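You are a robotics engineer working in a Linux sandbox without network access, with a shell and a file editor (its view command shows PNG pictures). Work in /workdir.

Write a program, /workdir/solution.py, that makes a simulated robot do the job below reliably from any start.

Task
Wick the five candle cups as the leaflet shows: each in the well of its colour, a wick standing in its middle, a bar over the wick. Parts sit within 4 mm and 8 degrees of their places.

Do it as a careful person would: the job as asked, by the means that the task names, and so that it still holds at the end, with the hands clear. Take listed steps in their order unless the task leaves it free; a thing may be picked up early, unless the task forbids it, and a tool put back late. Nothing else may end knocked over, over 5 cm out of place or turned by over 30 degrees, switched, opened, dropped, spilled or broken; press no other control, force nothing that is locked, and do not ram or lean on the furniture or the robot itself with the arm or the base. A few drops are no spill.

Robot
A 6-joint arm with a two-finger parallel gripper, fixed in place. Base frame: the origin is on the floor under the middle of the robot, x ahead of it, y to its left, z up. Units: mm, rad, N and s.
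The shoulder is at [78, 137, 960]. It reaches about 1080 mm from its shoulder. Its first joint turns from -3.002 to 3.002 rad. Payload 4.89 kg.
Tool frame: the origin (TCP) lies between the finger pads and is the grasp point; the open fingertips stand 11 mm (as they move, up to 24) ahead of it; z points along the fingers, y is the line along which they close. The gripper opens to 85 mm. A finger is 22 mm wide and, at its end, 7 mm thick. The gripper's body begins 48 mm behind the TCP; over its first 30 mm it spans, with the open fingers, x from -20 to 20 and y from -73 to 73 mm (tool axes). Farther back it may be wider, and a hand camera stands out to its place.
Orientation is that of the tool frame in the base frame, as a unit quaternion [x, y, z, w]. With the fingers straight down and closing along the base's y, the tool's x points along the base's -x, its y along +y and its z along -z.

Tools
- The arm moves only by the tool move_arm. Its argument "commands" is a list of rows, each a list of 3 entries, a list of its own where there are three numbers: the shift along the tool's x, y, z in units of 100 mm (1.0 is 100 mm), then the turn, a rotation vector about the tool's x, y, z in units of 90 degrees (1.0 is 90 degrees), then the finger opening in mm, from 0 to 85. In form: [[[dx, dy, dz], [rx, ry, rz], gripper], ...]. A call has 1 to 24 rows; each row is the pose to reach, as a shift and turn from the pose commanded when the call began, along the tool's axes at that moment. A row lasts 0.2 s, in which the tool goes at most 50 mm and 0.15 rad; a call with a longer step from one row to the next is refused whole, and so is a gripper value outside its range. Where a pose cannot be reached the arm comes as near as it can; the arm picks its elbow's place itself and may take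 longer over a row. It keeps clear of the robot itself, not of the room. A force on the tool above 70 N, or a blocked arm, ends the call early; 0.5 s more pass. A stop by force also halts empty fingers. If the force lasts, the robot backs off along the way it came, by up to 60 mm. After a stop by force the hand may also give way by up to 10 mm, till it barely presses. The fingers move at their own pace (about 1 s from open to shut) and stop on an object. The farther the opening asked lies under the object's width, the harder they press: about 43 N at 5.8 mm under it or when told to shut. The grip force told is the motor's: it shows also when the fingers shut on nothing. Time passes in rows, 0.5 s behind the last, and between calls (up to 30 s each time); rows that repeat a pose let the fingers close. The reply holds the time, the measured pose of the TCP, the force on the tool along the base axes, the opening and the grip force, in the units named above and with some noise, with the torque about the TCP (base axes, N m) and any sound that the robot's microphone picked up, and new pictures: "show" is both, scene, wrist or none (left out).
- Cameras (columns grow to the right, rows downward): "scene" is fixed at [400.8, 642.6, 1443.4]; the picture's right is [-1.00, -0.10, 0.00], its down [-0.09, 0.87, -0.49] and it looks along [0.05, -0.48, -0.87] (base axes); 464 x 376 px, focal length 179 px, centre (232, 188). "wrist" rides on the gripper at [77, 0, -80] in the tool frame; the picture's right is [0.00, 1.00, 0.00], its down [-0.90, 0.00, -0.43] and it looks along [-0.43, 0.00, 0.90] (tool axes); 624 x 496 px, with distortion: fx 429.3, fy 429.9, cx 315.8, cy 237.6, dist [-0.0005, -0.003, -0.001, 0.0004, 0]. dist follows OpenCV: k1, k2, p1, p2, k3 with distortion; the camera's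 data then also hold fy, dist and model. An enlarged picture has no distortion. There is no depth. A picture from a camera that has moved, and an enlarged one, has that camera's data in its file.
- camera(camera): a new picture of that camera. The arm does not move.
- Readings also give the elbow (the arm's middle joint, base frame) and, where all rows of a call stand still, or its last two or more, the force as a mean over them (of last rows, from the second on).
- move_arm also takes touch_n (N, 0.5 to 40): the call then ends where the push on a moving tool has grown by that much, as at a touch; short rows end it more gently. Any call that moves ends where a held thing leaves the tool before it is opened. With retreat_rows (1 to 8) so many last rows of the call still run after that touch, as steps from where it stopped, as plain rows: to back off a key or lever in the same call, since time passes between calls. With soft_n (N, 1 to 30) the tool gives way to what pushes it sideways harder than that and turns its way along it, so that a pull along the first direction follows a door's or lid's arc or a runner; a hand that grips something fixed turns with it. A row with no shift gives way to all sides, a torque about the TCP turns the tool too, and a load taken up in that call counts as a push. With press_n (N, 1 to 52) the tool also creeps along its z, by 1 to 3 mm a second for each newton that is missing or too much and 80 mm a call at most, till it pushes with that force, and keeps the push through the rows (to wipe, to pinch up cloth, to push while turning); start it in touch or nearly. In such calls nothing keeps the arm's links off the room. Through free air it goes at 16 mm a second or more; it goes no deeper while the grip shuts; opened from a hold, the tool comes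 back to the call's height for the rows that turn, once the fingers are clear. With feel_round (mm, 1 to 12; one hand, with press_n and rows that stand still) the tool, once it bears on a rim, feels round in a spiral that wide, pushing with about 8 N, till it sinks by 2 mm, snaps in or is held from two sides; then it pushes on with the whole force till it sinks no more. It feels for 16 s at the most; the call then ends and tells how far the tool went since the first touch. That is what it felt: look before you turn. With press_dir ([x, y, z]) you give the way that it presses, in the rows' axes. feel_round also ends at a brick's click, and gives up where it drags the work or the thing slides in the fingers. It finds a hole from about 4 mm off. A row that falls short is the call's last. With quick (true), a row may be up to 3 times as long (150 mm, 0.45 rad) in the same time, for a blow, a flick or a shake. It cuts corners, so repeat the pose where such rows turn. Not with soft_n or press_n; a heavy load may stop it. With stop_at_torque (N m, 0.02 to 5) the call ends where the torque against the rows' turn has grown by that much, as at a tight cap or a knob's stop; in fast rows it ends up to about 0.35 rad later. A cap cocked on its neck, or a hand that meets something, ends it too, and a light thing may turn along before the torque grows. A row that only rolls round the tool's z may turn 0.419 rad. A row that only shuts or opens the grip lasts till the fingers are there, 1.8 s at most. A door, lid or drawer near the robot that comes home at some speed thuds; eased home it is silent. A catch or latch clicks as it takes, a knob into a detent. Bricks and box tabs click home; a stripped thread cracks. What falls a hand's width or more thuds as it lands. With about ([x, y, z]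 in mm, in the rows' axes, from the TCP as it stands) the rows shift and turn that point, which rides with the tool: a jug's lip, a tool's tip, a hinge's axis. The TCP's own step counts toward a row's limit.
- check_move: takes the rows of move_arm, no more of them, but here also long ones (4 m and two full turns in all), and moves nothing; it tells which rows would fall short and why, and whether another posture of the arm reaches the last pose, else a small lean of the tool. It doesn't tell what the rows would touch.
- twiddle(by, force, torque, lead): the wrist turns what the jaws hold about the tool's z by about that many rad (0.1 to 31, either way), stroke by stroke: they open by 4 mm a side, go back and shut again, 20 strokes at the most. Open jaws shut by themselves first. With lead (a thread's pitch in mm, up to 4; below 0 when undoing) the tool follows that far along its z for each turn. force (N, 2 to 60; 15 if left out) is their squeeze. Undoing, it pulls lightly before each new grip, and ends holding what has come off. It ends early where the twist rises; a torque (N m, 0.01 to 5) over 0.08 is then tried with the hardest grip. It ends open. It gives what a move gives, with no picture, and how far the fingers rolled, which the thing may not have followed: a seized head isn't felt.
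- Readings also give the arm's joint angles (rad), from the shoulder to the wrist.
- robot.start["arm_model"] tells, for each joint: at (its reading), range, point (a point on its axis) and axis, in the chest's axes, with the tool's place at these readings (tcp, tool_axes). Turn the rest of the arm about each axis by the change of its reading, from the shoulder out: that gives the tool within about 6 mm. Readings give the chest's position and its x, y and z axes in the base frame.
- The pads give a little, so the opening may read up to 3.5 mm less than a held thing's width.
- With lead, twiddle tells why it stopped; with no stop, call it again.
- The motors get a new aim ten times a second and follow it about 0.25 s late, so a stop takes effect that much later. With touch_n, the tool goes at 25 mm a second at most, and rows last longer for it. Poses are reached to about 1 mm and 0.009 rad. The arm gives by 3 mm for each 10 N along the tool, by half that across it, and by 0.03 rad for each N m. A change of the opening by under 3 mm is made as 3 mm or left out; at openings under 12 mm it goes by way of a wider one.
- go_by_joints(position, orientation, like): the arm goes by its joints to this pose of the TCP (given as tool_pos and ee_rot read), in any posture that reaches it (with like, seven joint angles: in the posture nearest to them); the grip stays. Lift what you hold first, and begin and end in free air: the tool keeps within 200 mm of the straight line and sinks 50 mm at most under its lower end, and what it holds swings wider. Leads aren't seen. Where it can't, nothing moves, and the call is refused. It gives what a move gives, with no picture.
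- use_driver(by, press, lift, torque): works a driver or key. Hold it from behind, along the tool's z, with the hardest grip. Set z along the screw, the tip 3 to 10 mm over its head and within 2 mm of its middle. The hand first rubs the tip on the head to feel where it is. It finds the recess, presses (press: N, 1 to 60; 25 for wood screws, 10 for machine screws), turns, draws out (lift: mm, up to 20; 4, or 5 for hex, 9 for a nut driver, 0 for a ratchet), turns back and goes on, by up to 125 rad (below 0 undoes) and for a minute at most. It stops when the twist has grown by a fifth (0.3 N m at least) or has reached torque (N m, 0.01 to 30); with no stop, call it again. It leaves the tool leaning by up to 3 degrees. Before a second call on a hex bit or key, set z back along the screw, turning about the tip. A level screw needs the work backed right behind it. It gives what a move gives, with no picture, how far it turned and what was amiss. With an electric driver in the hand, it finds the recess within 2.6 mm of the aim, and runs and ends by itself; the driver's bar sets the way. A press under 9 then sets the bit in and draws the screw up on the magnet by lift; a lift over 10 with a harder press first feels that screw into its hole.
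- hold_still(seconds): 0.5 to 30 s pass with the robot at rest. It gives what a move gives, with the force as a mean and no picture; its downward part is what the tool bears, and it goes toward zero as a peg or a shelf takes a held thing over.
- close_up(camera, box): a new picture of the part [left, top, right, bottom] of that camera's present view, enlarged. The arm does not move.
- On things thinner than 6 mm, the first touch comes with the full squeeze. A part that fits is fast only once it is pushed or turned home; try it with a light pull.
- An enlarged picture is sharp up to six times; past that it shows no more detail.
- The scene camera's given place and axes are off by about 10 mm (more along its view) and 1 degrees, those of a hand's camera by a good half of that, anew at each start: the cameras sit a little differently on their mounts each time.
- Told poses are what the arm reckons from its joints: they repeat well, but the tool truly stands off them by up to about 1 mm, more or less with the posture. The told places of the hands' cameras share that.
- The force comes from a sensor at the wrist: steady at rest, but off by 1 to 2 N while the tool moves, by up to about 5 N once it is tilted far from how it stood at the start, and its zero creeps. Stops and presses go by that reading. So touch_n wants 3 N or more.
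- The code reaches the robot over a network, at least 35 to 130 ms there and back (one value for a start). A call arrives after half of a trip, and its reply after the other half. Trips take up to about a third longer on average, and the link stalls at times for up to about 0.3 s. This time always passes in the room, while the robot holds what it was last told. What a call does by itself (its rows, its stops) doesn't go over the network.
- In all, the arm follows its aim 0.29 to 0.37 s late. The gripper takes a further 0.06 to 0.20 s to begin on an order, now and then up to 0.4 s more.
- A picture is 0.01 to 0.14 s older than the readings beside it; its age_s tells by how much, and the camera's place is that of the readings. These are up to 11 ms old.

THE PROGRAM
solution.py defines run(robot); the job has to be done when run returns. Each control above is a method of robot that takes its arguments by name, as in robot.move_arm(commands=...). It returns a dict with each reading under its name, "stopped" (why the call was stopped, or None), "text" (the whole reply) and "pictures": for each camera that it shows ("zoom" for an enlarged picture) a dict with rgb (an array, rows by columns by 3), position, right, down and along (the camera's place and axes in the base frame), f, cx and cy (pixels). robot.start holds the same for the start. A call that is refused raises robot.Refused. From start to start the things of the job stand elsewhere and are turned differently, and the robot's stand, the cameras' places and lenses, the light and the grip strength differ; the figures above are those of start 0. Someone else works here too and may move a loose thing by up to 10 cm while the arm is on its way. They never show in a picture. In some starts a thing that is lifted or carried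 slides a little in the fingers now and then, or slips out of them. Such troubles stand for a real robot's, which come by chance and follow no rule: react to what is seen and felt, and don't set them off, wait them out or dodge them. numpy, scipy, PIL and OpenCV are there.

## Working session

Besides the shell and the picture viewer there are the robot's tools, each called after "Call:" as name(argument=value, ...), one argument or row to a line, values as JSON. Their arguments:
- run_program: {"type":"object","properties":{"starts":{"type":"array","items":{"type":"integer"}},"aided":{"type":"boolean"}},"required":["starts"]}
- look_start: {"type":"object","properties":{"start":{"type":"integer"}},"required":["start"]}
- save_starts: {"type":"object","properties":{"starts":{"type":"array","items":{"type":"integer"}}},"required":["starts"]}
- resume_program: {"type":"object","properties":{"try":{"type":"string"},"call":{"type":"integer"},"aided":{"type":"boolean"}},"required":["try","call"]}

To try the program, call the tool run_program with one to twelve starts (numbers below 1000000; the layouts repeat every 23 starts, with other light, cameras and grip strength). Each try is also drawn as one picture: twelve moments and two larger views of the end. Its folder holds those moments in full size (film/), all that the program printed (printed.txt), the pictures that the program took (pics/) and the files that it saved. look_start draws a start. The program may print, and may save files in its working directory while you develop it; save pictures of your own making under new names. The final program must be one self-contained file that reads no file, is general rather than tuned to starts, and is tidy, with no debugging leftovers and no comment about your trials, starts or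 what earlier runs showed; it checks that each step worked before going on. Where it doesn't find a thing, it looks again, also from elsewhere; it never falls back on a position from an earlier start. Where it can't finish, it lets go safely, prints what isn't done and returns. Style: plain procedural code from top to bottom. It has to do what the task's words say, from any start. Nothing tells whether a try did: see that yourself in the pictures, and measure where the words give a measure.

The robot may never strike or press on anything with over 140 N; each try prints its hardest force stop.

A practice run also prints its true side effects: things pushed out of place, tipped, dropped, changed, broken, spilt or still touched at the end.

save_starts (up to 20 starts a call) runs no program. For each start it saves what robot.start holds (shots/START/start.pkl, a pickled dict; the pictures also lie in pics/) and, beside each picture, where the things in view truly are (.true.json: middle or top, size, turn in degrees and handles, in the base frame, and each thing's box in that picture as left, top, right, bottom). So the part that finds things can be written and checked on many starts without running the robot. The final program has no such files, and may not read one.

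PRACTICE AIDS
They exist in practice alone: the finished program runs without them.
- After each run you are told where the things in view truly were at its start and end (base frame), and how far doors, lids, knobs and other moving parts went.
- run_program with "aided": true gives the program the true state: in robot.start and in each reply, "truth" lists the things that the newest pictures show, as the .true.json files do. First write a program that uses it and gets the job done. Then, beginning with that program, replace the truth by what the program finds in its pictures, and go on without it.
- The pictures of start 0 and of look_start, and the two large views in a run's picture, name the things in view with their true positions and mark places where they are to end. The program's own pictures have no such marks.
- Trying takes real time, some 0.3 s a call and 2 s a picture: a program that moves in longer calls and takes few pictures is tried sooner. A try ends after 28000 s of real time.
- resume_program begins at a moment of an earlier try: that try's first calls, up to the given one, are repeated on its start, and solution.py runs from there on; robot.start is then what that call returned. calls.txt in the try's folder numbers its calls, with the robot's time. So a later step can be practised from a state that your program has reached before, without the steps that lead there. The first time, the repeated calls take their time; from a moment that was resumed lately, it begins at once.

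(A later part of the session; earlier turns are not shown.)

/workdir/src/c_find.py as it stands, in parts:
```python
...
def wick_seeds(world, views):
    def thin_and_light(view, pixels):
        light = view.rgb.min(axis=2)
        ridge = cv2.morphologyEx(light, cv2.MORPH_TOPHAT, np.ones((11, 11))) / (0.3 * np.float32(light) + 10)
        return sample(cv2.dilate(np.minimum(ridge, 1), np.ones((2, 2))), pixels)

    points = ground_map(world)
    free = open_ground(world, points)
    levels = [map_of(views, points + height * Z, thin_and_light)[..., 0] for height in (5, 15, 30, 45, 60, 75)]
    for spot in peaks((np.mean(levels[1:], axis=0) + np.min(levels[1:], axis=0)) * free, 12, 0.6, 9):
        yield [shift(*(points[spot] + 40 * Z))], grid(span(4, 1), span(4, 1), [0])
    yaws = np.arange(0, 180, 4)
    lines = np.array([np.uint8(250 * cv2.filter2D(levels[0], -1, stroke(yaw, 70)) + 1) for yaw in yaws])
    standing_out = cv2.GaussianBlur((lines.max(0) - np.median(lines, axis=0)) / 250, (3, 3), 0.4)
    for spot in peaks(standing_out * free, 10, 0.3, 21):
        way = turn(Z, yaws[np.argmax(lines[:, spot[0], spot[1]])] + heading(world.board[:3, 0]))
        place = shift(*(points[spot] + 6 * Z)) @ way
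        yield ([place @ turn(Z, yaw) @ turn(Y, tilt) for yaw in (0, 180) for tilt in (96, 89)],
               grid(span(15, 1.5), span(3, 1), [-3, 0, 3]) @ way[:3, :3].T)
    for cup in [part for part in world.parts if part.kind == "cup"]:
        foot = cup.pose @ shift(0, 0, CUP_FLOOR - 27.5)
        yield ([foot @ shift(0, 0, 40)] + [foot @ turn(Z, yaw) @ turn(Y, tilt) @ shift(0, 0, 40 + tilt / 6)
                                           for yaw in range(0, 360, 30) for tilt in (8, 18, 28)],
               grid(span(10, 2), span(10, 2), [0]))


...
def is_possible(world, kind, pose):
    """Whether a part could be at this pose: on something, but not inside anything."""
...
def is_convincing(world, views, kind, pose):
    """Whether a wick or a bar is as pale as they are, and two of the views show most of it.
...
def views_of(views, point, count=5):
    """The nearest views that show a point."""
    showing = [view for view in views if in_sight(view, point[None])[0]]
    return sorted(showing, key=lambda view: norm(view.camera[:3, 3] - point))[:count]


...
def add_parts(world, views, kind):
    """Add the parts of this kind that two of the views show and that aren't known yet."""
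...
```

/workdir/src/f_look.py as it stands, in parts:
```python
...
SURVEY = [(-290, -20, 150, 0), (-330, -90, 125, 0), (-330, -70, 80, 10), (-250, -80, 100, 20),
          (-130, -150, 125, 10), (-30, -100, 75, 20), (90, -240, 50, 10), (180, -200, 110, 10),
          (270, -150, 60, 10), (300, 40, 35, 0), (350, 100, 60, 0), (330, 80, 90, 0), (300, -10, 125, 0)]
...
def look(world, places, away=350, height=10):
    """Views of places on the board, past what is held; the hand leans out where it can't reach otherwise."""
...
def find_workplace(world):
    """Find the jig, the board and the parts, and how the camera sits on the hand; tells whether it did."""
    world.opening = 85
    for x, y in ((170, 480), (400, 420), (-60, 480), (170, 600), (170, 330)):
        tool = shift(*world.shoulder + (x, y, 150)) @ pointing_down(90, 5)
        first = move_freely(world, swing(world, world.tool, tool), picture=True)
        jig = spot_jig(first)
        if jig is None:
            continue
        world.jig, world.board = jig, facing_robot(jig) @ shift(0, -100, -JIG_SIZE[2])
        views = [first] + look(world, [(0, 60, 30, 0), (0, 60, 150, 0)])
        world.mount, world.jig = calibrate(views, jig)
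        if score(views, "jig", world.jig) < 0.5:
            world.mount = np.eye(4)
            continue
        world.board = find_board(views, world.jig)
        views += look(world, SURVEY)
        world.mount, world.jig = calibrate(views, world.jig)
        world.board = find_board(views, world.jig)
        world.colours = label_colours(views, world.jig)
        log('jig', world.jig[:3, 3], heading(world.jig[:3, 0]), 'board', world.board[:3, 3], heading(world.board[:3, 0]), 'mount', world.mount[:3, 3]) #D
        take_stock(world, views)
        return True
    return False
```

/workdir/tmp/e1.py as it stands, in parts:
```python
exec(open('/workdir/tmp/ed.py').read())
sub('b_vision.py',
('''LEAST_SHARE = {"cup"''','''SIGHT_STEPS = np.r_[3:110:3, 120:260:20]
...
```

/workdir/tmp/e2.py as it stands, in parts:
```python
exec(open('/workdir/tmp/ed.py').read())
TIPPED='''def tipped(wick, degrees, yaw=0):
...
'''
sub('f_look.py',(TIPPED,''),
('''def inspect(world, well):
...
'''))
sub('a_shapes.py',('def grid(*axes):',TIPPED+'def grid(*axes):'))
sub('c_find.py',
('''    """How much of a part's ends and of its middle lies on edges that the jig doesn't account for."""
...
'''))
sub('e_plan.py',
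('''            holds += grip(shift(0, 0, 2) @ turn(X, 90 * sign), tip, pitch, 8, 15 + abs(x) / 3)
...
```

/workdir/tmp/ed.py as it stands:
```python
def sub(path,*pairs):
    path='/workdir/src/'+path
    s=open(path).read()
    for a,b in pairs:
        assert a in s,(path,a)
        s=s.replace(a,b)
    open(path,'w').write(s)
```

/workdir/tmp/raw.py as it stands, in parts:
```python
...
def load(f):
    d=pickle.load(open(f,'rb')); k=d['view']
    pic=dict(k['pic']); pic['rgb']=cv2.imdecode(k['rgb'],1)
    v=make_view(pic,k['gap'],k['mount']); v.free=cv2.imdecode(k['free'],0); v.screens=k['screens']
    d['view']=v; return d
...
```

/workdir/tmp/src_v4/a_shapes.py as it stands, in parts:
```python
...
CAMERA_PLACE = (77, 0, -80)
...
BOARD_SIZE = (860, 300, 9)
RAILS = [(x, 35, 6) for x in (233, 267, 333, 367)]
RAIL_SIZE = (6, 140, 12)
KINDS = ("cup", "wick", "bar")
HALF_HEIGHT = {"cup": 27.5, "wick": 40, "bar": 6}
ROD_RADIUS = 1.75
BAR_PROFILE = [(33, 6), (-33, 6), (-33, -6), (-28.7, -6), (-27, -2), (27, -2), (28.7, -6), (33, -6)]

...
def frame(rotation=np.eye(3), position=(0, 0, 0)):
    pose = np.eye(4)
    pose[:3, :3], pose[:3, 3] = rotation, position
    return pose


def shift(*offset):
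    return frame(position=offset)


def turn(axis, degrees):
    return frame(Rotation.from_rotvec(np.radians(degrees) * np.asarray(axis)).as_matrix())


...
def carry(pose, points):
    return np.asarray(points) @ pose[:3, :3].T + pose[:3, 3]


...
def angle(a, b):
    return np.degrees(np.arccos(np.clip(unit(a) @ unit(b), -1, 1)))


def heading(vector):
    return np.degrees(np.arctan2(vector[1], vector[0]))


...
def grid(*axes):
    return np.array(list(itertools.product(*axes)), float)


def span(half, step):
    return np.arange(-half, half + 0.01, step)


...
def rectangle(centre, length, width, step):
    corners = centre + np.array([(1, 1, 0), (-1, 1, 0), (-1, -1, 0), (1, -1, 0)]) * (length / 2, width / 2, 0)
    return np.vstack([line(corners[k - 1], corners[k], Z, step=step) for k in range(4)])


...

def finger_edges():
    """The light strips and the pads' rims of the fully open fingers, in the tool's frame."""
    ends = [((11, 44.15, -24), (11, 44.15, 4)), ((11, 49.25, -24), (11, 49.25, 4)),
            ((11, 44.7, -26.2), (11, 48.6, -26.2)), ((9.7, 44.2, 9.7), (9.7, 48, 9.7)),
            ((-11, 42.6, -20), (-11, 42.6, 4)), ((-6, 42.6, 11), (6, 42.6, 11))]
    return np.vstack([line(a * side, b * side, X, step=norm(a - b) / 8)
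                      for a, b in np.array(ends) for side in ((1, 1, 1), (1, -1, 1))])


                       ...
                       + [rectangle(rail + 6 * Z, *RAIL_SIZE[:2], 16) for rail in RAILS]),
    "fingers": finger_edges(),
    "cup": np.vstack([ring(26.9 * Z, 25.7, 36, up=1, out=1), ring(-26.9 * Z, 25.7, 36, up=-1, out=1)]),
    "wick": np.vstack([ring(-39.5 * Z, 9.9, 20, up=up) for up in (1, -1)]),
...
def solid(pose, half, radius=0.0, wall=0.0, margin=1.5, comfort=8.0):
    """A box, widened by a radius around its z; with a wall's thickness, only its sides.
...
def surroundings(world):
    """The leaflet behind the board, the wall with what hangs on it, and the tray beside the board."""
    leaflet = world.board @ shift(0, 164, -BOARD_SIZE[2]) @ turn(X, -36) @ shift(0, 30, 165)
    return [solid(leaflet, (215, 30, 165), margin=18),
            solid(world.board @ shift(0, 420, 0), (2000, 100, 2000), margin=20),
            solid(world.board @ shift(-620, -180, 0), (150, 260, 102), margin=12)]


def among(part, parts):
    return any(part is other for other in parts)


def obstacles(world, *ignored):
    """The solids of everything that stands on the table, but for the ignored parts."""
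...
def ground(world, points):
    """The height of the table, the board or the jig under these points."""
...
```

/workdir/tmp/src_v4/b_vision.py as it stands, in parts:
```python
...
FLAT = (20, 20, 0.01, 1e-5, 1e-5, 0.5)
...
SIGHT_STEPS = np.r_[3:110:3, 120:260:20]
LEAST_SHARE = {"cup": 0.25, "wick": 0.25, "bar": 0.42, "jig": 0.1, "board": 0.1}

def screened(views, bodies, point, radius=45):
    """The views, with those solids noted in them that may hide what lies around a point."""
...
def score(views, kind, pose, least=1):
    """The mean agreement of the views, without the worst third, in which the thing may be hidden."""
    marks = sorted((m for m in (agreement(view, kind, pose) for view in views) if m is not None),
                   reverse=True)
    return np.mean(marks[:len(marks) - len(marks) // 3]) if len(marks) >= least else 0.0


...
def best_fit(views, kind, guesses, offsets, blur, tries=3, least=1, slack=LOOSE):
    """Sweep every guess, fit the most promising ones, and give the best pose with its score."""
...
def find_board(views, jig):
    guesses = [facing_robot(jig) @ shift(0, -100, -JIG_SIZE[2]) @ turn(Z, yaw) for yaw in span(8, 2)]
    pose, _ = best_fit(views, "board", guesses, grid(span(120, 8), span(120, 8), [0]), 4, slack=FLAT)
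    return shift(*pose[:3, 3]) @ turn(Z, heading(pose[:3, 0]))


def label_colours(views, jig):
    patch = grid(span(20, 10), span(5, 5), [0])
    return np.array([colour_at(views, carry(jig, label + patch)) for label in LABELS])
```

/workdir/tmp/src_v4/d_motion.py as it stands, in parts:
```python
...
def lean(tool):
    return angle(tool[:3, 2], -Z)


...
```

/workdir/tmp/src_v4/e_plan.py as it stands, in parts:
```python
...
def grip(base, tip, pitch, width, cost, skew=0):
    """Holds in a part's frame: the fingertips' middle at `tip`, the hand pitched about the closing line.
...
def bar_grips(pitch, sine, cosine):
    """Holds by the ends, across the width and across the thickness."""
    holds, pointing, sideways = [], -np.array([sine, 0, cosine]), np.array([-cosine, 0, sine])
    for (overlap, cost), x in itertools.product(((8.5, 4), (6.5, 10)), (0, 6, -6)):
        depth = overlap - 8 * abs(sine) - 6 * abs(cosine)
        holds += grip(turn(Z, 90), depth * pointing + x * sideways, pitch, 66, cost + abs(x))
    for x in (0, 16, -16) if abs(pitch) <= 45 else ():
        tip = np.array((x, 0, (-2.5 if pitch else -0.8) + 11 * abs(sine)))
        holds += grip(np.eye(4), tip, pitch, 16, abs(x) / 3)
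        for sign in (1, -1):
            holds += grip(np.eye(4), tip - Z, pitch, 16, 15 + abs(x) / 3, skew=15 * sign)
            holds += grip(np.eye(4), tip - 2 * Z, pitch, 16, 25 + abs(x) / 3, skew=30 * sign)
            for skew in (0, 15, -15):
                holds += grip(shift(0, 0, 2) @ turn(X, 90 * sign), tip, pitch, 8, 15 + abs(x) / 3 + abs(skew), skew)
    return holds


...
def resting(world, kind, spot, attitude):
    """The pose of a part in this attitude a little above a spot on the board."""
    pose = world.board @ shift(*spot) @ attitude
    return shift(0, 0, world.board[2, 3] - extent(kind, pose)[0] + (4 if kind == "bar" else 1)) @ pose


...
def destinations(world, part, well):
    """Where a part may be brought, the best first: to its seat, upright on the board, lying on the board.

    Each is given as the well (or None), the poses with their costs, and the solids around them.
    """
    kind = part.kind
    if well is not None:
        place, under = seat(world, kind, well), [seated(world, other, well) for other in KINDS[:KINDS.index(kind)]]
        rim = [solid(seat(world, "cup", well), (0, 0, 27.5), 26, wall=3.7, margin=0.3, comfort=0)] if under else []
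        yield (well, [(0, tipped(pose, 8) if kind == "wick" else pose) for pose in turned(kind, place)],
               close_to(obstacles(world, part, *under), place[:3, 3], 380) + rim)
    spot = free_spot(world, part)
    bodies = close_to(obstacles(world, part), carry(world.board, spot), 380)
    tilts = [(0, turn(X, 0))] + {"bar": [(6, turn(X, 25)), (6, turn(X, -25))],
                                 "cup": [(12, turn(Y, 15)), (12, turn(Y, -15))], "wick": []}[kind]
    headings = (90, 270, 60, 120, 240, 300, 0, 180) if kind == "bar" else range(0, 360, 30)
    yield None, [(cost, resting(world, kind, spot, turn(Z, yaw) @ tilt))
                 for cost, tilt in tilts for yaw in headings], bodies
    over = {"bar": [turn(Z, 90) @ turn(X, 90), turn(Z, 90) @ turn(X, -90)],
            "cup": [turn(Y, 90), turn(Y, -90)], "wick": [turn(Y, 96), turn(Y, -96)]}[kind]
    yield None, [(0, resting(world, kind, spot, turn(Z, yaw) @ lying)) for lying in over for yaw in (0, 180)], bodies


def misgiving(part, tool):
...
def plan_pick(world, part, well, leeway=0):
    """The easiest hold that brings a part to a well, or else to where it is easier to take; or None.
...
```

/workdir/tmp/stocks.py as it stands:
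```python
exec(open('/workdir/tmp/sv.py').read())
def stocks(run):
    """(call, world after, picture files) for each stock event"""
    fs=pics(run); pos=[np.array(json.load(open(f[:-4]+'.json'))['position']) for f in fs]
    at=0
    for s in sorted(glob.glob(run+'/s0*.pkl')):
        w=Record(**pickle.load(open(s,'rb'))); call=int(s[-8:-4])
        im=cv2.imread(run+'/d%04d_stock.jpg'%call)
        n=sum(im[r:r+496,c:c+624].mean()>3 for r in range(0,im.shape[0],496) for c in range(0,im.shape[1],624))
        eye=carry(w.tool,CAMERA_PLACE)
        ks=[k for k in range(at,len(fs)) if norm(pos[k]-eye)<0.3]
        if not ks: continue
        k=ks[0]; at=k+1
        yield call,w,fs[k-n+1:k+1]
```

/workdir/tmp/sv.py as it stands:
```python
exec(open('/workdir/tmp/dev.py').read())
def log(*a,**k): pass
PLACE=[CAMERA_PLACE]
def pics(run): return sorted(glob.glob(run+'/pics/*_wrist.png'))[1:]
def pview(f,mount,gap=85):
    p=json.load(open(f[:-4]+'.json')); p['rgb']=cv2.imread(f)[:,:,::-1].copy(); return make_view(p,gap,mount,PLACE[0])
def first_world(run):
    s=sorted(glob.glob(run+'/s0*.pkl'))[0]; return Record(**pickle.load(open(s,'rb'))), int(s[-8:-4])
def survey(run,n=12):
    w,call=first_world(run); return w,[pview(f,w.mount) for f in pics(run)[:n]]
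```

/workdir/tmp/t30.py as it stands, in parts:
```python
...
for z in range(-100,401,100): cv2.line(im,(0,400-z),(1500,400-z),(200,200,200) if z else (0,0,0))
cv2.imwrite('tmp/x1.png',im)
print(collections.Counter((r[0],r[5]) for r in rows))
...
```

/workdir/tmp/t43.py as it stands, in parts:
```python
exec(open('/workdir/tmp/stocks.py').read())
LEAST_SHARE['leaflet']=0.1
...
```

```bash
cd /workdir; python - <<'E'
exec(open('/workdir/tmp/ed.py').read())
sub('a_shapes.py',('''RAIL_SIZE = (6, 140, 12)
''','''RAIL_SIZE = (6, 140, 12)
# The leaflet's frame lies in the middle of its lower edge; the sheet leans back from there.
LEAFLET_SIZE = (420, 326)
LEAFLET_LEAN = 36
'''),('''    "fingers": finger_edges(),
''','''    "leaflet": leaflet_edges(),
    "fingers": finger_edges(),
'''),('''def finger_edges():''','''def leaflet_edges():
    sheet = turn(X, 90 - LEAFLET_LEAN)
    edges = rectangle(Y * LEAFLET_SIZE[1] / 2, *LEAFLET_SIZE, 8)
    return carry(sheet, edges.reshape(-1, 4, 3)).reshape(edges.shape)


def finger_edges():'''),
('''    leaflet = world.board @ shift(0, 164, -BOARD_SIZE[2]) @ turn(X, -36) @ shift(0, 30, 165)
    return [solid(leaflet, (215, 30, 165), margin=18),
''','''    half = np.array((LEAFLET_SIZE[0] / 2 + 5, 30, LEAFLET_SIZE[1] / 2))
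    return [solid(world.leaflet @ turn(X, -LEAFLET_LEAN) @ shift(0, *half[1:]), half, margin=18),
'''))
sub('b_vision.py',('''"board": 0.1}''','''"board": 0.1, "leaflet": 0.1}'''),
('''def label_colours(''','''def behind(board):
    """The middle of the strip along the board's far edge, where the leaflet is looked for."""
    return board @ shift(0, BOARD_SIZE[1] / 2 + 15, 5 - BOARD_SIZE[2])


def find_leaflet(views, board):
    guesses = [behind(board) @ turn(Z, yaw) for yaw in span(10, 2)]
    offsets = grid(span(200, 8), span(40, 8), [0]) @ board[:3, :3].T
    return best_fit(views, "leaflet", guesses, offsets, 4, slack=FLAT)[0]


def label_colours('''))
sub('f_look.py',('''        views = [first] + look(world, [(0, 60''','''        world.leaflet = behind(world.board)
        views = [first] + look(world, [(0, 60'''),
('''        world.board = find_board(views, world.jig)
        views += look(world, SURVEY)
''','''        world.board = find_board(views, world.jig)
        world.leaflet = find_leaflet(views, world.board)
        views += look(world, SURVEY)
'''),('''        world.colours = label''','''        world.leaflet = find_leaflet(views, world.board)
        world.colours = label'''),
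(''''mount', world.mount[:3, 3]) #D''',''''mount', world.mount[:3, 3], 'leaflet', (inv(world.board) @ world.leaflet)[:3, 3]) #D'''))
s=open('/workdir/tmp/sv.py').read()
s+='''
def W(f):
    w=Record(**pickle.load(open(f,'rb')))
    if not hasattr(w,'leaflet'): w.leaflet=behind(w.board)
    PLACE[0]=w.camera_place
    return w
'''
s=s.replace("return Record(**pickle.load(open(s,'rb'))), int","return W(s), int")
open('/workdir/tmp/sv.py','w').write(s)
s=open('/workdir/tmp/stocks.py').read().replace("Record(**pickle.load(open(s,'rb')))","W(s)").replace("carry(w.tool,CAMERA_PLACE)","carry(w.tool,w.camera_place)")
open('/workdir/tmp/stocks.py','w').write(s)
E
cat > tmp/t42.py <<'E'
exec(open('/workdir/tmp/stocks.py').read())
for run in sys.argv[1:]:
    w,call=first_world(run)
    views=[pview(f,w.mount) for f in pics(run)[:16]]
    o=[]
    for vs in (views[:3],views):
        pose=find_leaflet(vs,w.board); rel=inv(w.board)@pose
        o+=[rel[:3,3],'yaw %.1f mark %.2f'%(heading(rel[:3,0]),score(vs,'leaflet',pose))]
    print(run,*o)
E
ls -d runs/01[3579]*_start* | xargs -P 8 -n 5 python tmp/t42.py | sort; ls runs/019_start{1,4,5,15}/*stock* | tr '\n' ' ' | sed 's/runs.019_//g'
```

```text
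runs/013_start27 [ 19.5 172.2  -4. ] yaw 0.1 mark 0.88 [ 19.2 172.3  -4. ] yaw 0.1 mark 0.85
runs/013_start36 [ 12.  183.2  -4. ] yaw 0.4 mark 0.90 [ 12.6 183.4  -4. ] yaw 0.5 mark 0.88
runs/013_start38 [ -3.7 169.4  -4. ] yaw 0.5 mark 0.86 [ -7.3 169.4  -4. ] yaw 0.5 mark 0.78
runs/013_start39 [ 38.6 178.4  -4. ] yaw 1.1 mark 0.89 [ 38.4 178.2  -4. ] yaw 1.0 mark 0.85
runs/013_start42 [  0.9 163.1  -4. ] yaw 0.0 mark 0.80 [ -0.4 163.3  -4. ] yaw 0.1 mark 0.57
runs/013_start45 [ 12.7 162.8  -4. ] yaw 0.0 mark 0.84 [ 13.3 174.9  -4. ] yaw 0.2 mark 0.65
runs/013_start52 [  0.6 161.9  -4. ] yaw 0.1 mark 0.86 [  0.2 162.   -4. ] yaw 0.1 mark 0.55
runs/013_start60 [  4.5 162.9  -4. ] yaw 0.1 mark 0.83 [  4.1 170.3  -4. ] yaw -0.8 mark 0.58
runs/013_start63 [ 35.6 173.9  -4. ] yaw -0.7 mark 0.93 [ 35.9 174.   -4. ] yaw -0.7 mark 0.87
runs/013_start8 [ -0.1 162.1  -4. ] yaw 0.1 mark 0.87 [ -0.2 162.2  -4. ] yaw 0.1 mark 0.57
runs/015_start42 [  0.9 163.   -4. ] yaw 0.0 mark 0.80 [ -0.4 163.2  -4. ] yaw 0.2 mark 0.53
runs/015_start46 [ -0.3 163.1  -4. ] yaw 0.0 mark 0.81 [ -0.3 163.1  -4. ] yaw 0.1 mark 0.62
runs/015_start47 [-82.6 167.9  -4. ] yaw -0.4 mark 0.89 [-82.7 167.9  -4. ] yaw -0.4 mark 0.94
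runs/015_start53 [ -0.6 162.4  -4. ] yaw -0.0 mark 0.78 [ -0.2 162.5  -4. ] yaw 0.0 mark 0.60
runs/015_start55 [  0.1 162.5  -4. ] yaw 0.0 mark 0.85 [ -0.4 162.5  -4. ] yaw 0.0 mark 0.59
runs/015_start58 [ -2.  163.2  -4. ] yaw 0.1 mark 0.81 [ -0.6 163.2  -4. ] yaw 0.0 mark 0.58
runs/015_start63 [ 35.8 174.   -4. ] yaw -0.7 mark 0.93 [ 36.  174.1  -4. ] yaw -0.7 mark 0.88
runs/015_start65 [  0.6 162.2  -4. ] yaw 0.1 mark 0.84 [  0.1 162.2  -4. ] yaw 0.1 mark 0.58
runs/015_start66 [ -0.1 162.1  -4. ] yaw 0.2 mark 0.70 [ -0.3 162.6  -4. ] yaw 0.1 mark 0.62
runs/015_start68 [ 13.2 162.9  -4. ] yaw 0.1 mark 0.84 [ 11.3 174.8  -4. ] yaw 0.4 mark 0.63
runs/017_start42 [  1.1 163.1  -4. ] yaw 0.0 mark 0.82 [ -0.4 163.3  -4. ] yaw 0.1 mark 0.57
runs/017_start46 [ -0.4 163.1  -4. ] yaw 0.0 mark 0.83 [ -0.3 163.   -4. ] yaw 0.0 mark 0.63
runs/017_start66 [ -0.1 162.2  -4. ] yaw 0.2 mark 0.71 [ -0.3 162.6  -4. ] yaw 0.1 mark 0.62
runs/017_start68 [ 13.1 162.9  -4. ] yaw 0.1 mark 0.83 [ 10.8 174.7  -4. ] yaw 0.3 mark 0.63
runs/017_start76 [ -0. 162.  -4.] yaw 0.1 mark 0.85 [ -0.2 162.1  -4. ] yaw 0.1 mark 0.61
runs/017_start81 [ -0.2 161.9  -4. ] yaw 0.1 mark 0.85 [  0. 162.  -4.] yaw 0.1 mark 0.58
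runs/017_start88 [  0.8 163.   -4. ] yaw -0.0 mark 0.87 [  0.1 162.9  -4. ] yaw -0.0 mark 0.63
runs/017_start89 [ -0.5 162.   -4. ] yaw 0.1 mark 0.82 [ -0.4 162.1  -4. ] yaw 0.1 mark 0.63
runs/017_start91 [ 13.2 161.8  -4. ] yaw 0.1 mark 0.82 [ 12.8 174.3  -4. ] yaw 0.4 mark 0.66
runs/017_start98 [  0.2 162.1  -4. ] yaw 0.1 mark 0.77 [  0.  162.3  -4. ] yaw 0.1 mark 0.56
runs/019_start1 [-82.7 168.4  -4. ] yaw -0.5 mark 0.90 [-82.8 168.3  -4. ] yaw -0.4 mark 0.92
runs/019_start11 [  0.1 173.8  -4. ] yaw 1.4 mark 0.85 [ -0.5 173.9  -4. ] yaw 1.4 mark 0.79
runs/019_start13 [ 11.9 183.1  -4. ] yaw 0.4 mark 0.88 [ 12.9 183.1  -4. ] yaw 0.4 mark 0.87
runs/019_start15 [ -7.3 169.   -4. ] yaw 0.6 mark 0.88 [ -7.5 169.   -4. ] yaw 0.5 mark 0.74
runs/019_start17 [ 35.6 174.3  -4. ] yaw -0.7 mark 0.92 [ 35.8 174.3  -4. ] yaw -0.7 mark 0.87
runs/019_start2 [-11.6 181.1  -4. ] yaw -0.6 mark 0.89 [-11.8 181.1  -4. ] yaw -0.5 mark 0.88
runs/019_start3 [  0.5 162.4  -4. ] yaw 0.1 mark 0.79 [ -0.1 162.5  -4. ] yaw 0.0 mark 0.55
runs/019_start4 [ 21.1 172.4  -4. ] yaw 0.1 mark 0.87 [ 18.6 172.5  -4. ] yaw 0.1 mark 0.84
runs/019_start5 [ 23.2 162.9  -4. ] yaw 0.1 mark 0.85 [ 23.  166.1  -4. ] yaw 0.2 mark 0.75
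runs/019_start8 [ -0.1 162.1  -4. ] yaw 0.1 mark 0.86 [ -0.1 162.1  -4. ] yaw 0.1 mark 0.56
start1/d0016_stock.jpg start1/d0043_stock.jpg start1/d0061_stock.jpg start1/d0083_stock.jpg start1/d0102_stock.jpg start1/d0121_stock.jpg start1/d0136_stock.jpg start1/d0156_stock.jpg start1/d0170_stock.jpg start1/d0188_stock.jpg start1/d0191_stock.jpg start1/d0210_stock.jpg start1/d0227_stock.jpg start1/d0250_stock.jpg start1/d0253_stock.jpg start1/d0256_stock.jpg start1/d0259_stock.jpg start1/d0262_stock.jpg start1/d0265_stock.jpg start1/d0279_stock.jpg start1/d0285_stock.jpg start1/d0290_stock.jpg start1/d0307_stock.jpg start1/d0310_stock.jpg start1/d0314_stock.jpg start1/d0318_stock.jpg start1/d0322_stock.jpg start1/d0326_stock.jpg start1/d0330_stock.jpg start1/d0334_stock.jpg start1/d0338_stock.jpg start1/d0342_stock.jpg start1/d0359_stock.jpg start1/d0362_stock.jpg start1/d0365_stock.jpg start1/d0368_stock.jpg start1/d0371_stock.jpg start1/d0374_stock.jpg start15/d0016_stock.jpg start15/d0052_stock.jpg start15/d0061_stock.jpg start15/d0083_stock.jpg start15/d0092_stock.jpg start15/d0101_stock.jpg start15/d0104_stock.jpg start15/d0146_stock.jpg start15/d0173_stock.jpg start15/d0176_stock.jpg start15/d0179_stock.jpg start15/d0182_stock.jpg start15/d0185_stock.jpg start15/d0188_stock.jpg start15/d0202_stock.jpg start15/d0205_stock.jpg start15/d0208_stock.jpg start15/d0211_stock.jpg start15/d0214_stock.jpg start15/d0217_stock.jpg start15/d0234_stock.jpg start15/d0237_stock.jpg start15/d0240_stock.jpg start15/d0243_stock.jpg start15/d0246_stock.jpg start15/d0249_stock.jpg start15/d0253_stock.jpg start15/d0270_stock.jpg start15/d0273_stock.jpg start15/d0276_stock.jpg start15/d0279_stock.jpg start15/d0282_stock.jpg start15/d0285_stock.jpg start15/d0299_stock.jpg start15/d0302_stock.jpg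 start15/d0305_stock.jpg start15/d0308_stock.jpg start15/d0311_stock.jpg start15/d0314_stock.jpg start15/d0331_stock.jpg start15/d0334_stock.jpg start15/d0337_stock.jpg start15/d0340_stock.jpg start15/d0343_stock.jpg start15/d0346_stock.jpg start15/d0350_stock.jpg start15/d0367_stock.jpg start15/d0370_stock.jpg start15/d0373_stock.jpg start15/d0376_stock.jpg start15/d0379_stock.jpg start15/d0382_stock.jpg start15/d0396_stock.jpg start15/d0399_stock.jpg start15/d0402_stock.jpg start15/d0405_stock.jpg start15/d0408_stock.jpg start15/d0411_stock.jpg start15/d0428_stock.jpg start15/d0431_stock.jpg start15/d0434_stock.jpg start15/d0437_stock.jpg start4/d0016_stock.jpg start4/d0034_stock.jpg start4/d0043_stock.jpg start4/d0083_stock.jpg start4/d0092_stock.jpg start4/d0111_stock.jpg start4/d0153_stock.jpg start4/d0167_stock.jpg start4/d0196_stock.jpg start4/d0199_stock.jpg start4/d0203_stock.jpg start4/d0212_stock.jpg start4/d0215_stock.jpg start4/d0225_stock.jpg start4/d0239_stock.jpg start4/d0253_stock.jpg start4/d0257_stock.jpg start4/d0261_stock.jpg start4/d0265_stock.jpg start4/d0269_stock.jpg start4/d0286_stock.jpg start4/d0289_stock.jpg start4/d0292_stock.jpg start4/d0295_stock.jpg start4/d0298_stock.jpg start4/d0301_stock.jpg start4/d0315_stock.jpg start4/d0318_stock.jpg start4/d0321_stock.jpg start4/d0324_stock.jpg start4/d0327_stock.jpg start4/d0330_stock.jpg start4/d0347_stock.jpg start4/d0350_stock.jpg start4/d0353_stock.jpg start4/d0356_stock.jpg start4/d0359_stock.jpg start4/d0362_stock.jpg start4/d0366_stock.jpg start4/d0383_stock.jpg start5/d0016_stock.jpg start5/d0034_stock.jpg start5/d0037_stock.jpg start5/d0055_stock.jpg start5/d0069_stock.jpg start5/d0096_stock.jpg start5/d0105_stock.jpg start5/d0108_stock.jpg start5/d0117_stock.jpg start5/d0120_stock.jpg start5/d0176_stock.jpg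 start5/d0186_stock.jpg start5/d0189_stock.jpg start5/d0195_stock.jpg start5/d0198_stock.jpg start5/d0201_stock.jpg start5/d0221_stock.jpg start5/d0224_stock.jpg start5/d0257_stock.jpg start5/d0260_stock.jpg start5/d0263_stock.jpg start5/d0267_stock.jpg start5/d0270_stock.jpg start5/d0273_stock.jpg start5/d0277_stock.jpg start5/d0280_stock.jpg start5/d0283_stock.jpg start5/d0287_stock.jpg start5/d0290_stock.jpg start5/d0293_stock.jpg start5/d0297_stock.jpg start5/d0300_stock.jpg start5/d0303_stock.jpg start5/d0307_stock.jpg start5/d0310_stock.jpg start5/d0313_stock.jpg start5/d0330_stock.jpg start5/d0333_stock.jpg start5/d0336_stock.jpg start5/d0339_stock.jpg start5/d0342_stock.jpg start5/d0345_stock.jpg start5/d0359_stock.jpg start5/d0362_stock.jpg start5/d0365_stock.jpg start5/d0368_stock.jpg start5/d0371_stock.jpg start5/d0374_stock.jpg 
```

```bash
cd /workdir; python - <<'E'
exec(open('/workdir/tmp/ed.py').read())
sub('f_look.py',('''        world.leaflet = find_leaflet(views, world.board)
        world.colours = label''','''        world.colours = label'''))
import cv2,numpy as np
r='runs/019_'
ims=[cv2.imread(r+f)[:496] for f in ('start1/d0188_stock.jpg','start4/d0199_stock.jpg','start5/d0267_stock.jpg','start15/d0104_stock.jpg')]
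cv2.imwrite('tmp/x1.png',np.vstack(ims))
E
grep -h 'STOP\|TROUBLE' runs/019_start15/log.txt runs/019_start5/log.txt | cut -c1-120 | head -30
```

```text
  47   143s STOP staged in row 4: the held thing left the tool [-23.8, 483.3, 913.3] 66.4
  47   145s TROUBLE [-24.1 482.8 913.3] staged in row 4: the held thing left the tool
  56   163s STOP staged in row 5: the held thing left the tool [20.9, 509.8, 912.2] 65.5
  56   166s TROUBLE [ 20.6 509.5 912.3] staged in row 5: the held thing left the tool
  87   239s STOP staged in row 4: the held thing left the tool [393.8, 549.0, 950.5] 18.0
  87   241s TROUBLE [393.5 548.3 950.5] staged in row 4: the held thing left the tool
  96   262s STOP staged in row 13: the held thing left the tool [107.7, 704.3, 950.0] 18.0
  96   266s TROUBLE [107.5 703.9 950. ] staged in row 13: the held thing left the tool
  29   103s STOP staged in row 14: the held thing left the tool [133.2, 693.2, 871.9] 66.0
  29   107s TROUBLE [134.1 693.  871.6] staged in row 14: the held thing left the tool
  50   157s STOP staged in row 4: the held thing left the tool [-92.9, 460.4, 918.8] 66.8
  50   159s TROUBLE [-92.  460.3 918.6] staged in row 4: the held thing left the tool
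 100   290s STOP staged in row 14: the held thing left the tool [56.2, 703.0, 922.6] 17.9
 100   294s TROUBLE [ 57.  702.9 922.5] staged in row 14: the held thing left the tool
 112   326s STOP staged in row 5: the held thing left the tool [84.8, 688.8, 949.4] 17.9
 112   328s TROUBLE [ 85.7 688.3 949.4] staged in row 5: the held thing left the tool
 181   488s STOP staged in row 20: the held thing left the tool [71.9, 685.1, 895.9] 30.4
 181   493s TROUBLE [ 72.7 684.9 895.7] staged in row 20: the held thing left the tool
 191   544s TROUBLE [ 94.5 688.5 820.2] a bar isn't where it was
 216   611s STOP staged in row 9: the held thing left the tool [305.2, 678.9, 894.2] 29.6
 216   614s TROUBLE [306.  678.7 894. ] staged in row 9: the held thing left the tool
 253   718s TROUBLE [244.  692.  897.3] no way to hold a bar
 263   766s TROUBLE [133.6 691.7 933.7] no way to hold a bar
 273   839s TROUBLE [133.7 691.6 933.6] no way to hold a bar
 283   924s TROUBLE [133.8 691.9 933.9] no way to hold a bar
 293  1009s TROUBLE [134.2 691.8 934.6] no way to hold a bar
 303  1094s TROUBLE [133.1 692.  933.6] no way to hold a bar
```

View /workdir/tmp/x1.png

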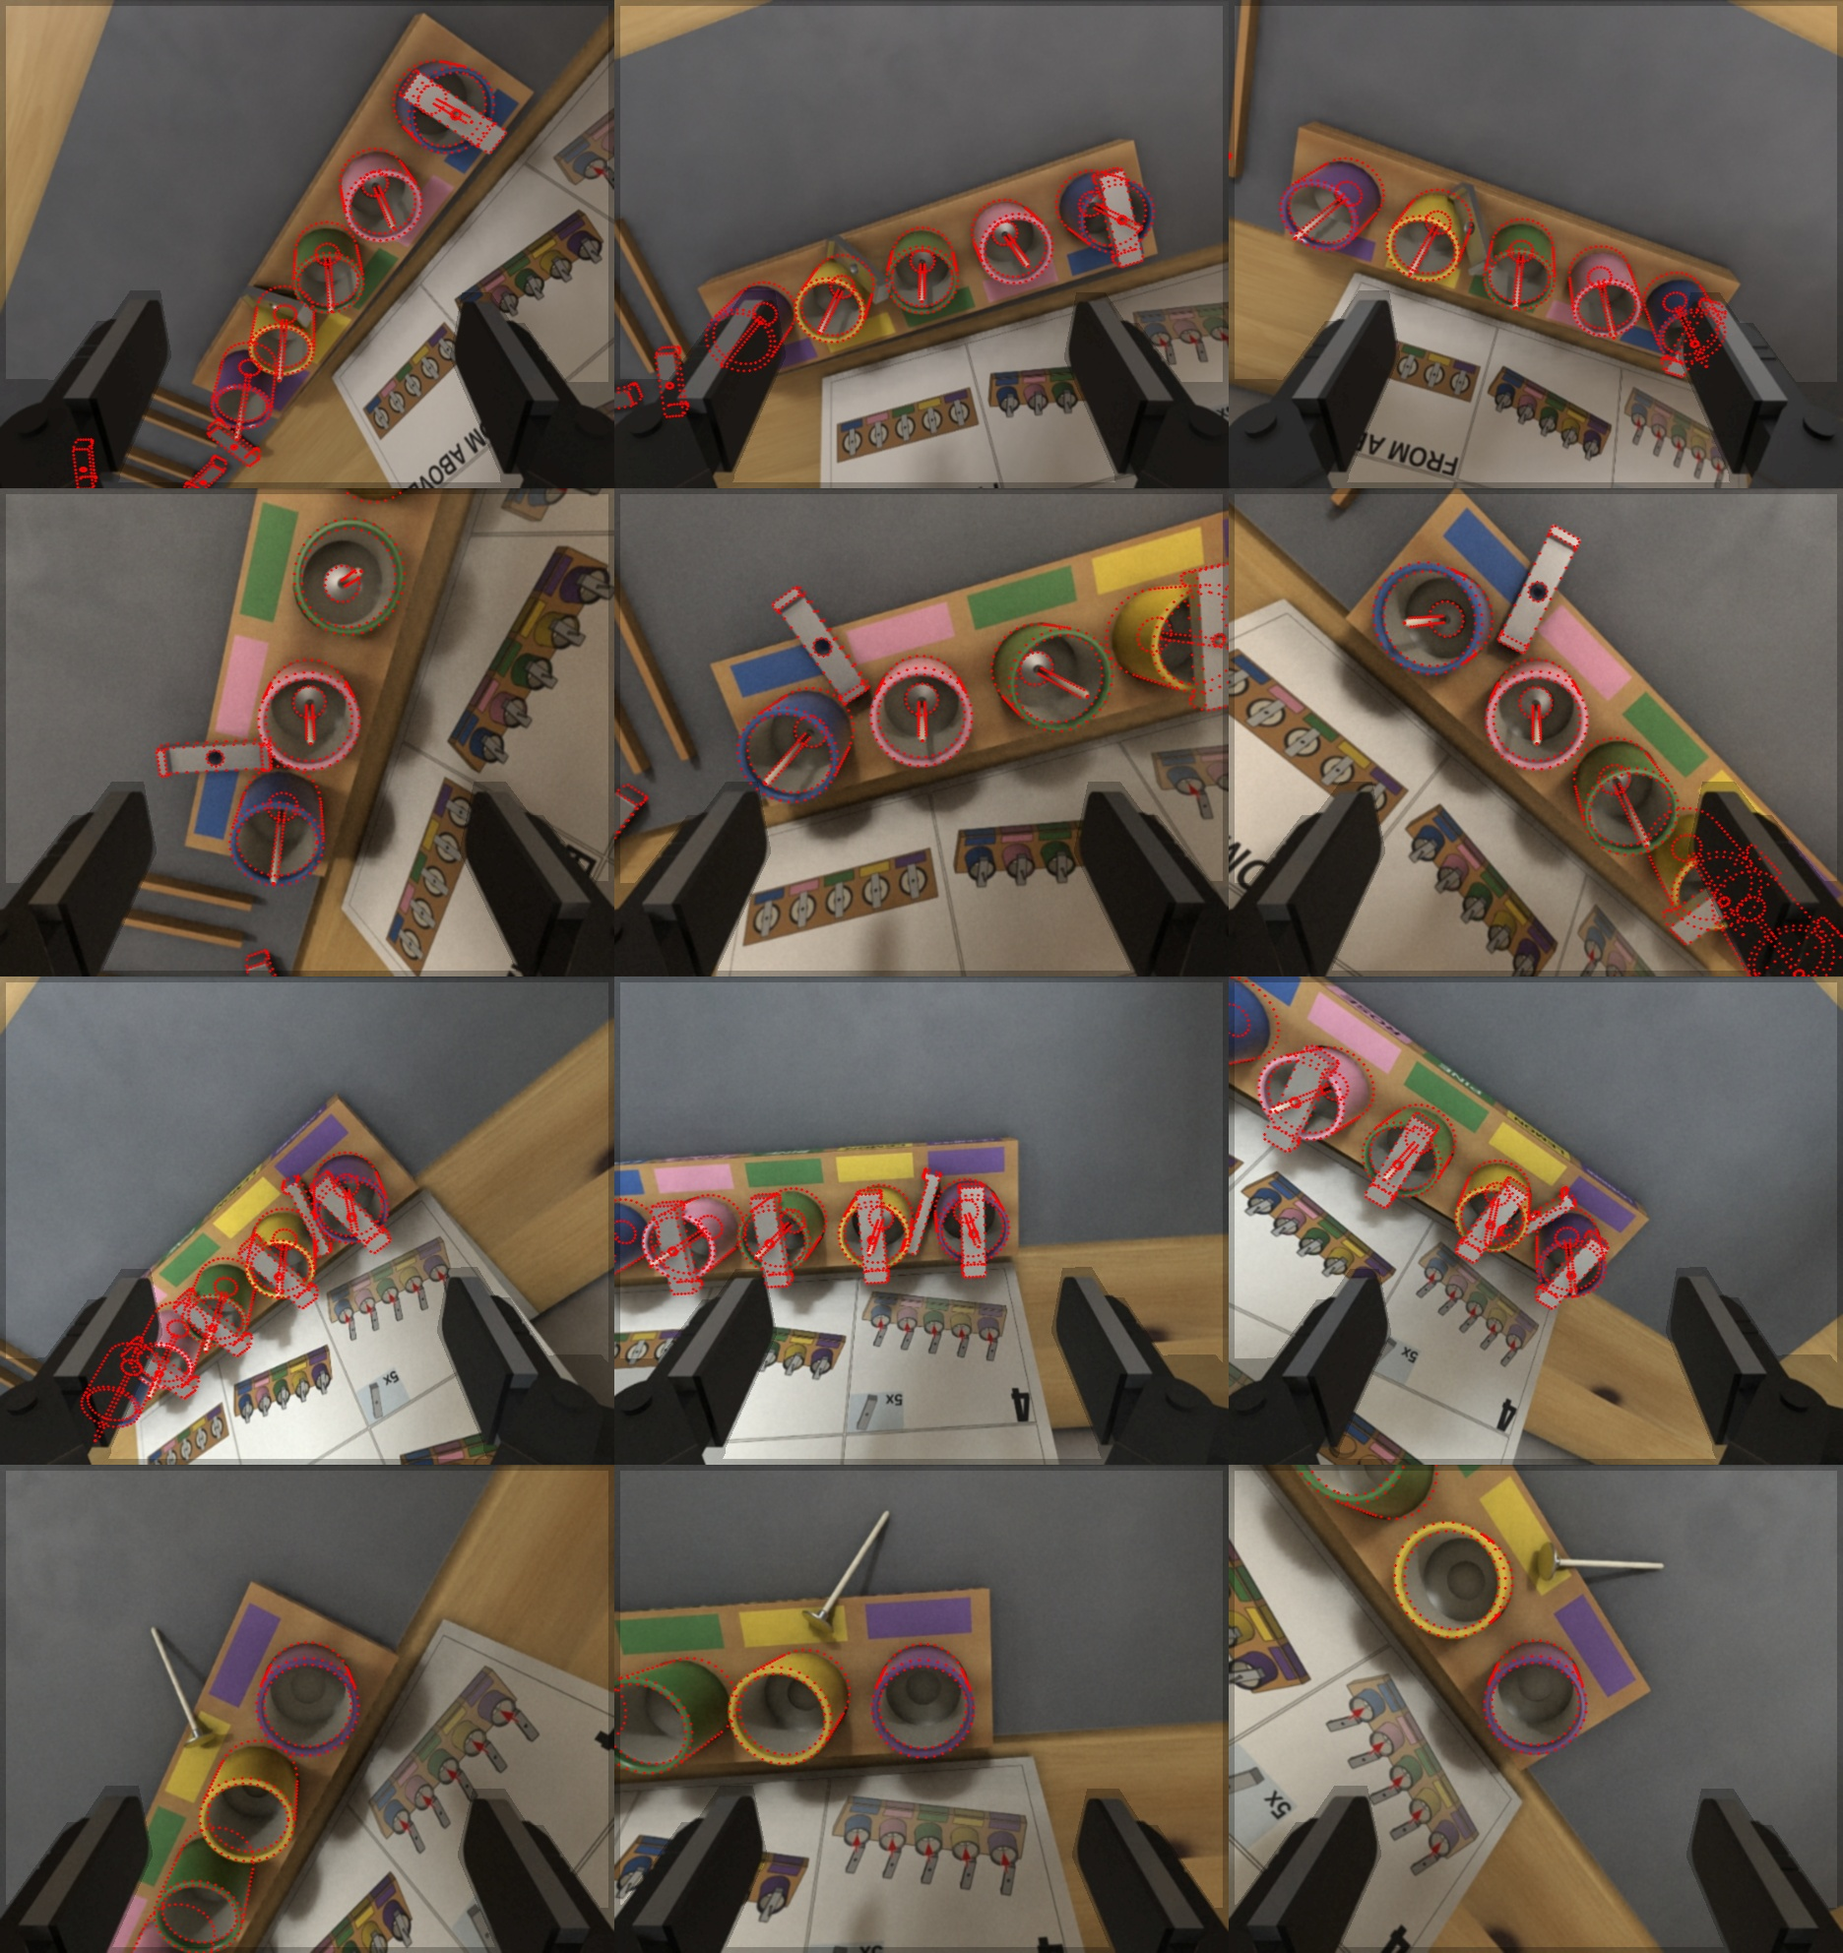

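```bash
cd /workdir; python - <<'E'
exec(open('/workdir/tmp/ed.py').read())
sub('e_plan.py',('''    for x in (0, 16, -16) if abs(pitch) <= 45 else ():
        tip = np.array((x, 0, (-2.5 if pitch else -0.8) + 11 * abs(sine)))
        holds += grip(np.eye(4), tip, pitch, 16, abs(x) / 3)
        for sign in (1, -1):
            holds += grip(np.eye(4), tip - Z, pitch, 16, 15 + abs(x) / 3, skew=15 * sign)
            holds += grip(np.eye(4), tip - 2 * Z, pitch, 16, 25 + abs(x) / 3, skew=30 * sign)
            for skew in (0, 15, -15):
                holds += grip(shift(0, 0, 2) @ turn(X, 90 * sign), tip, pitch, 8, 15 + abs(x) / 3 + abs(skew), skew)
    return holds
''','''    for x, cost, thickness in ((0, 0, 8), (16, 5, 8), (-16, 5, 8), (30, 45, 12), (-30, 45, 12)):
        if abs(pitch) > 45:
            break
        tip = np.array((x, 0, (-2.5 if pitch else -0.8) + 11 * abs(sine)))
        holds += grip(np.eye(4), tip, pitch, 16, cost)
        holds += grip(turn(X, 180), tip - (2 if pitch else 3.5) * Z, pitch, 16, cost + 10)
        for sign in (1, -1):
            holds += grip(np.eye(4), tip - Z, pitch, 16, cost + 15, skew=15 * sign)
            holds += grip(np.eye(4), tip - 2 * Z, pitch, 16, cost + 25, skew=30 * sign)
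            for skew in (0, 15, -15):
                holds += grip(shift(0, 0, 6 - thickness / 2) @ turn(X, 90 * sign), tip, pitch, thickness,
                              cost + 15 + abs(skew), skew)
    return holds
'''),
('''    """Where a part may be brought, the best first: to its seat, upright on the board, lying on the board.
''','''    """Where a part may be brought, the best first: to its seat, or onto the board upright, lying or as it is.
'''),
('''    yield None, [(0, resting(world, kind, spot, turn(Z, yaw) @ lying)) for lying in over for yaw in (0, 180)], bodies
''','''    yield None, [(0, resting(world, kind, spot, turn(Z, yaw) @ lying)) for lying in over for yaw in (0, 180)], bodies
    yield None, [(0, resting(world, kind, spot, frame(world.board[:3, :3].T @ part.pose[:3, :3])))], bodies
'''))
E
cat > tmp/t44.py <<'E'
exec(open('/workdir/tmp/stocks.py').read())
for f in sys.argv[1:]:
    w=W(f)
    for p in w.parts:
        if p.kind=='bar' and ground(w,p.pose[:3,3])>760 and p.pose[2,3]<800:
            p.failed_tools=[]
            for lee in (0,2):
                t=time.time(); plan=plan_pick(w,p,0,lee)
                print(f,p.pose[:3,3],'tilt %d'%angle(p.pose[:3,2],Z),'lee',lee,'t %.1f'%(time.time()-t),plan and (round(plan.cost),plan.well,plan.hold.width,plan.hold.opening,'lean %d'%lean(plan.tool),'goal tilt %d'%angle(plan.goal[:3,2],Z),plan.hold.pose[:3,3]))
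                if plan: break
E
python tmp/t44.py runs/019_start1/s0314.pkl runs/019_start4/s0199.pkl runs/019_start4/s0257.pkl runs/019_start5/s0267.pkl; grep -h 'pick bar \[.*tilt 1[0-9][0-9]' runs/019*/log.txt
```

```text
runs/019_start1/s0314.pkl [349.6 676.7 780.1] tilt 176 lee 0 t 9.5 (45, None, 16, 25, 'lean 26', 'goal tilt 176', array([ 26.2,  -0. , -22. ]))
runs/019_start4/s0199.pkl [302.2 633.8 781.4] tilt 179 lee 0 t 9.5 (24, None, 16, 34, 'lean 14', 'goal tilt 179', array([-22.2,  -0. , -21.6]))
runs/019_start4/s0257.pkl [302.1 633.9 780.4] tilt 178 lee 0 t 10.4 (29, None, 16, 34, 'lean 16', 'goal tilt 178', array([-22.2,  -0. , -21.6]))
runs/019_start5/s0267.pkl [100.4 686.3 782.9] tilt 87 lee 0 t 11.7 None
runs/019_start5/s0267.pkl [100.4 686.3 782.9] tilt 87 lee 2 t 9.7 (116, None, 12, 21, 'lean 30', 'goal tilt 89', array([-40.2, -23.9,   0. ]))
 207   562s pick bar [291.6 553.4 754.6] tilt 176 -> well 0 None cost 52 grip 66/84 lean 33
 247   687s pick bar [191.3 482.9 756.5] tilt 101 -> well 3 3 cost 78 grip 66/84 lean 56
 201   540s pick bar [428.6 701.  757. ] tilt 102 -> well 0 0 cost 67 grip 66/84 lean 42
```

```bash
cd /workdir; cat > tmp/t45.py <<'E'
exec(open('/workdir/tmp/stocks.py').read())
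run='runs/019_start15'
for call,w,fs in stocks(run):
    if call not in (101,104,173,188): continue
    views=[pview(f,w.mount) for f in fs]
    n=len(w.parts)
    t=time.time()
    for guesses,offsets in wick_seeds(w,views):
        if norm(guesses[0][:2,3]-(146,619))<40:
            near=screened(views_of(views,guesses[0][:3,3]),obstacles(w),guesses[0][:3,3])
            if len(near)<2: continue
            pose,mark=best_fit(near,'wick',guesses,offsets,1.2,tries=8,least=2)
            print(call,len(guesses),guesses[0][:3,3],'yaw %.0f'%heading(guesses[0][:3,2]),'->',pose[:3,3],'tilt %.0f yaw %.0f mark %.2f'%(angle(pose[:3,2],Z),heading(pose[:3,2]),mark),is_convincing(w,near,'wick',pose),is_possible(w,'wick',pose))
    print(call,'t %.1f'%(time.time()-t))
E
python tmp/t45.py
```

```text
101 1 [153.2 632.5 788.8] yaw 0 -> [156.  631.  785.1] tilt 2 yaw 167 mark 0.36 False True
101 1 [124.7 634.  788.8] yaw 0 -> [123.9 633.9 791.7] tilt 3 yaw -106 mark 0.33 False False
101 4 [147.2 619.  754.8] yaw 56 -> [148.1 620.  764.8] tilt 106 yaw -124 mark 0.60 False False
101 t 1.4
104 1 [160.7 641.4 813.9] yaw 0 -> [156.9 644.3 818.8] tilt 2 yaw 4 mark 0.42 False True
104 1 [157.7 633.9 788.8] yaw 0 -> [158.7 635.3 788.1] tilt 1 yaw -178 mark 0.36 False False
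104 1 [141.2 611.5 788.8] yaw 0 -> [144.  614.7 784.6] tilt 2 yaw -166 mark 0.27 False True
104 4 [147.2 617.5 754.8] yaw 56 -> [150.7 622.2 763.6] tilt 98 yaw -127 mark 0.60 False False
104 t 1.5
173 1 [153.2 626.5 788.8] yaw 0 -> [151.3 625.3 789.8] tilt 1 yaw -161 mark 0.31 False True
173 1 [144.2 614.5 788.8] yaw 0 -> [146.9 619.2 793.1] tilt 2 yaw 76 mark 0.29 False True
173 1 [172.7 632.4 788.8] yaw 0 -> [175.7 635.8 789.1] tilt 1 yaw -95 mark 0.16 False False
173 4 [145.7 619.  754.8] yaw 56 -> [147.2 620.3 759.4] tilt 101 yaw -123 mark 0.56 False False
173 t 3.4
188 t 1.3
```

```bash
cd /workdir; python - <<'E'
exec(open('/workdir/tmp/ed.py').read())
sub('c_find.py',('''        yield ([place @ turn(Z, yaw) @ turn(Y, tilt) for yaw in (0, 180) for tilt in (96, 89)],
''','''        yield ([shift(0, 0, rise) @ place @ turn(Z, yaw) @ turn(Y, tilt) for yaw in (0, 180)
                for tilt, rise in ((96, 0), (89, 0), (80, 8), (70, 14), (106, 6), (116, 12))],
'''))
E
python tmp/t45.py | grep -v '^[0-9]* 1 '; cat tmp/t25.py
```

```text
101 12 [147.2 619.  754.8] yaw 56 -> [146.7 617.3 766.5] tilt 116 yaw -125 mark 0.82 True True
101 t 1.4
104 12 [147.2 617.5 754.8] yaw 56 -> [146.7 617.8 767.7] tilt 116 yaw -125 mark 0.76 True True
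104 t 1.4
173 12 [145.7 619.  754.8] yaw 56 -> [146.5 618.1 766.8] tilt 115 yaw -124 mark 0.78 True True
173 t 3.2
188 t 1.1
exec(open('/workdir/tmp/stocks.py').read())
src=open('/workdir/tmp/t22.py').read(); exec(src[src.index('NAME='):src.index('def feats')])
NAME['cup']='candle cup'
def dbg_stock(*a): pass
cv2.setNumThreads(1)
for run in sys.argv[1:]:
    w,vs=survey(run); w.parts=[]; t0=time.time(); take_stock(w,vs)
    o=''
    for kind in KINDS:
        T=truths(run,kind); P=[p for p in w.parts if p.kind==kind]
        o+=' %s %d'%(kind,len(P))+''.join(' ?(%d,%d,%d %.2f)'%(*p.pose[:3,3],p.mark) for p in P if norm(T-p.pose[:3,3],axis=1).min()>3)
    print(run,o,'%.0fs'%(time.time()-t0),flush=True)
```

```bash
cd /workdir; nproc; cat > tmp/t46.py <<'E'
exec(open('/workdir/tmp/stocks.py').read())
cv2.setNumThreads(1)
for run in sys.argv[1:]:
    out=[];n=0; leaf=None
    for call,w,fs in stocks(run):
        if call>290: break
        views=[pview(f,w.mount) for f in fs]
        if leaf is None: leaf=find_leaflet(views[:3],w.board)
        w.leaflet=leaf
        if w.held: continue
        for kind in ('wick','bar'):
            if sum(p.kind==kind for p in w.parts)==5:
                before=list(w.parts); add_parts(w,views,kind); n+=1
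                out+=['%d %s(%d,%d,%d t%d %.2f)'%(call,kind,*p.pose[:3,3],angle(p.pose[:3,2],Z),p.mark) for p in w.parts if not among(p,before)]
                w.parts=before
    print(run,n,out,flush=True)
E
ls -d runs/01[79]*_start* | OMP_NUM_THREADS=1 timeout 570 xargs -P 8 -n 1 python tmp/t46.py
```

```text
2
runs/017_start68 10 []
runs/017_start66 12 []
runs/017_start76 10 []
runs/017_start46 12 []
runs/017_start89 12 []
```

```bash
cd /workdir; pkill -f t46.py; ls -d runs/019_start{1,2,3,4,5,8,11,13,17} | OMP_NUM_THREADS=1 timeout 1500 xargs -P 2 -n 1 python tmp/t46.py > tmp/o46.txt 2>&1 & sleep 575; cat /workdir/tmp/o46.txt
```

```text
runs/019_start1 32 ['285 bar(220,788,762 t107 0.58)']
runs/019_start11 34 []
runs/019_start13 28 []
runs/019_start17 30 []
```

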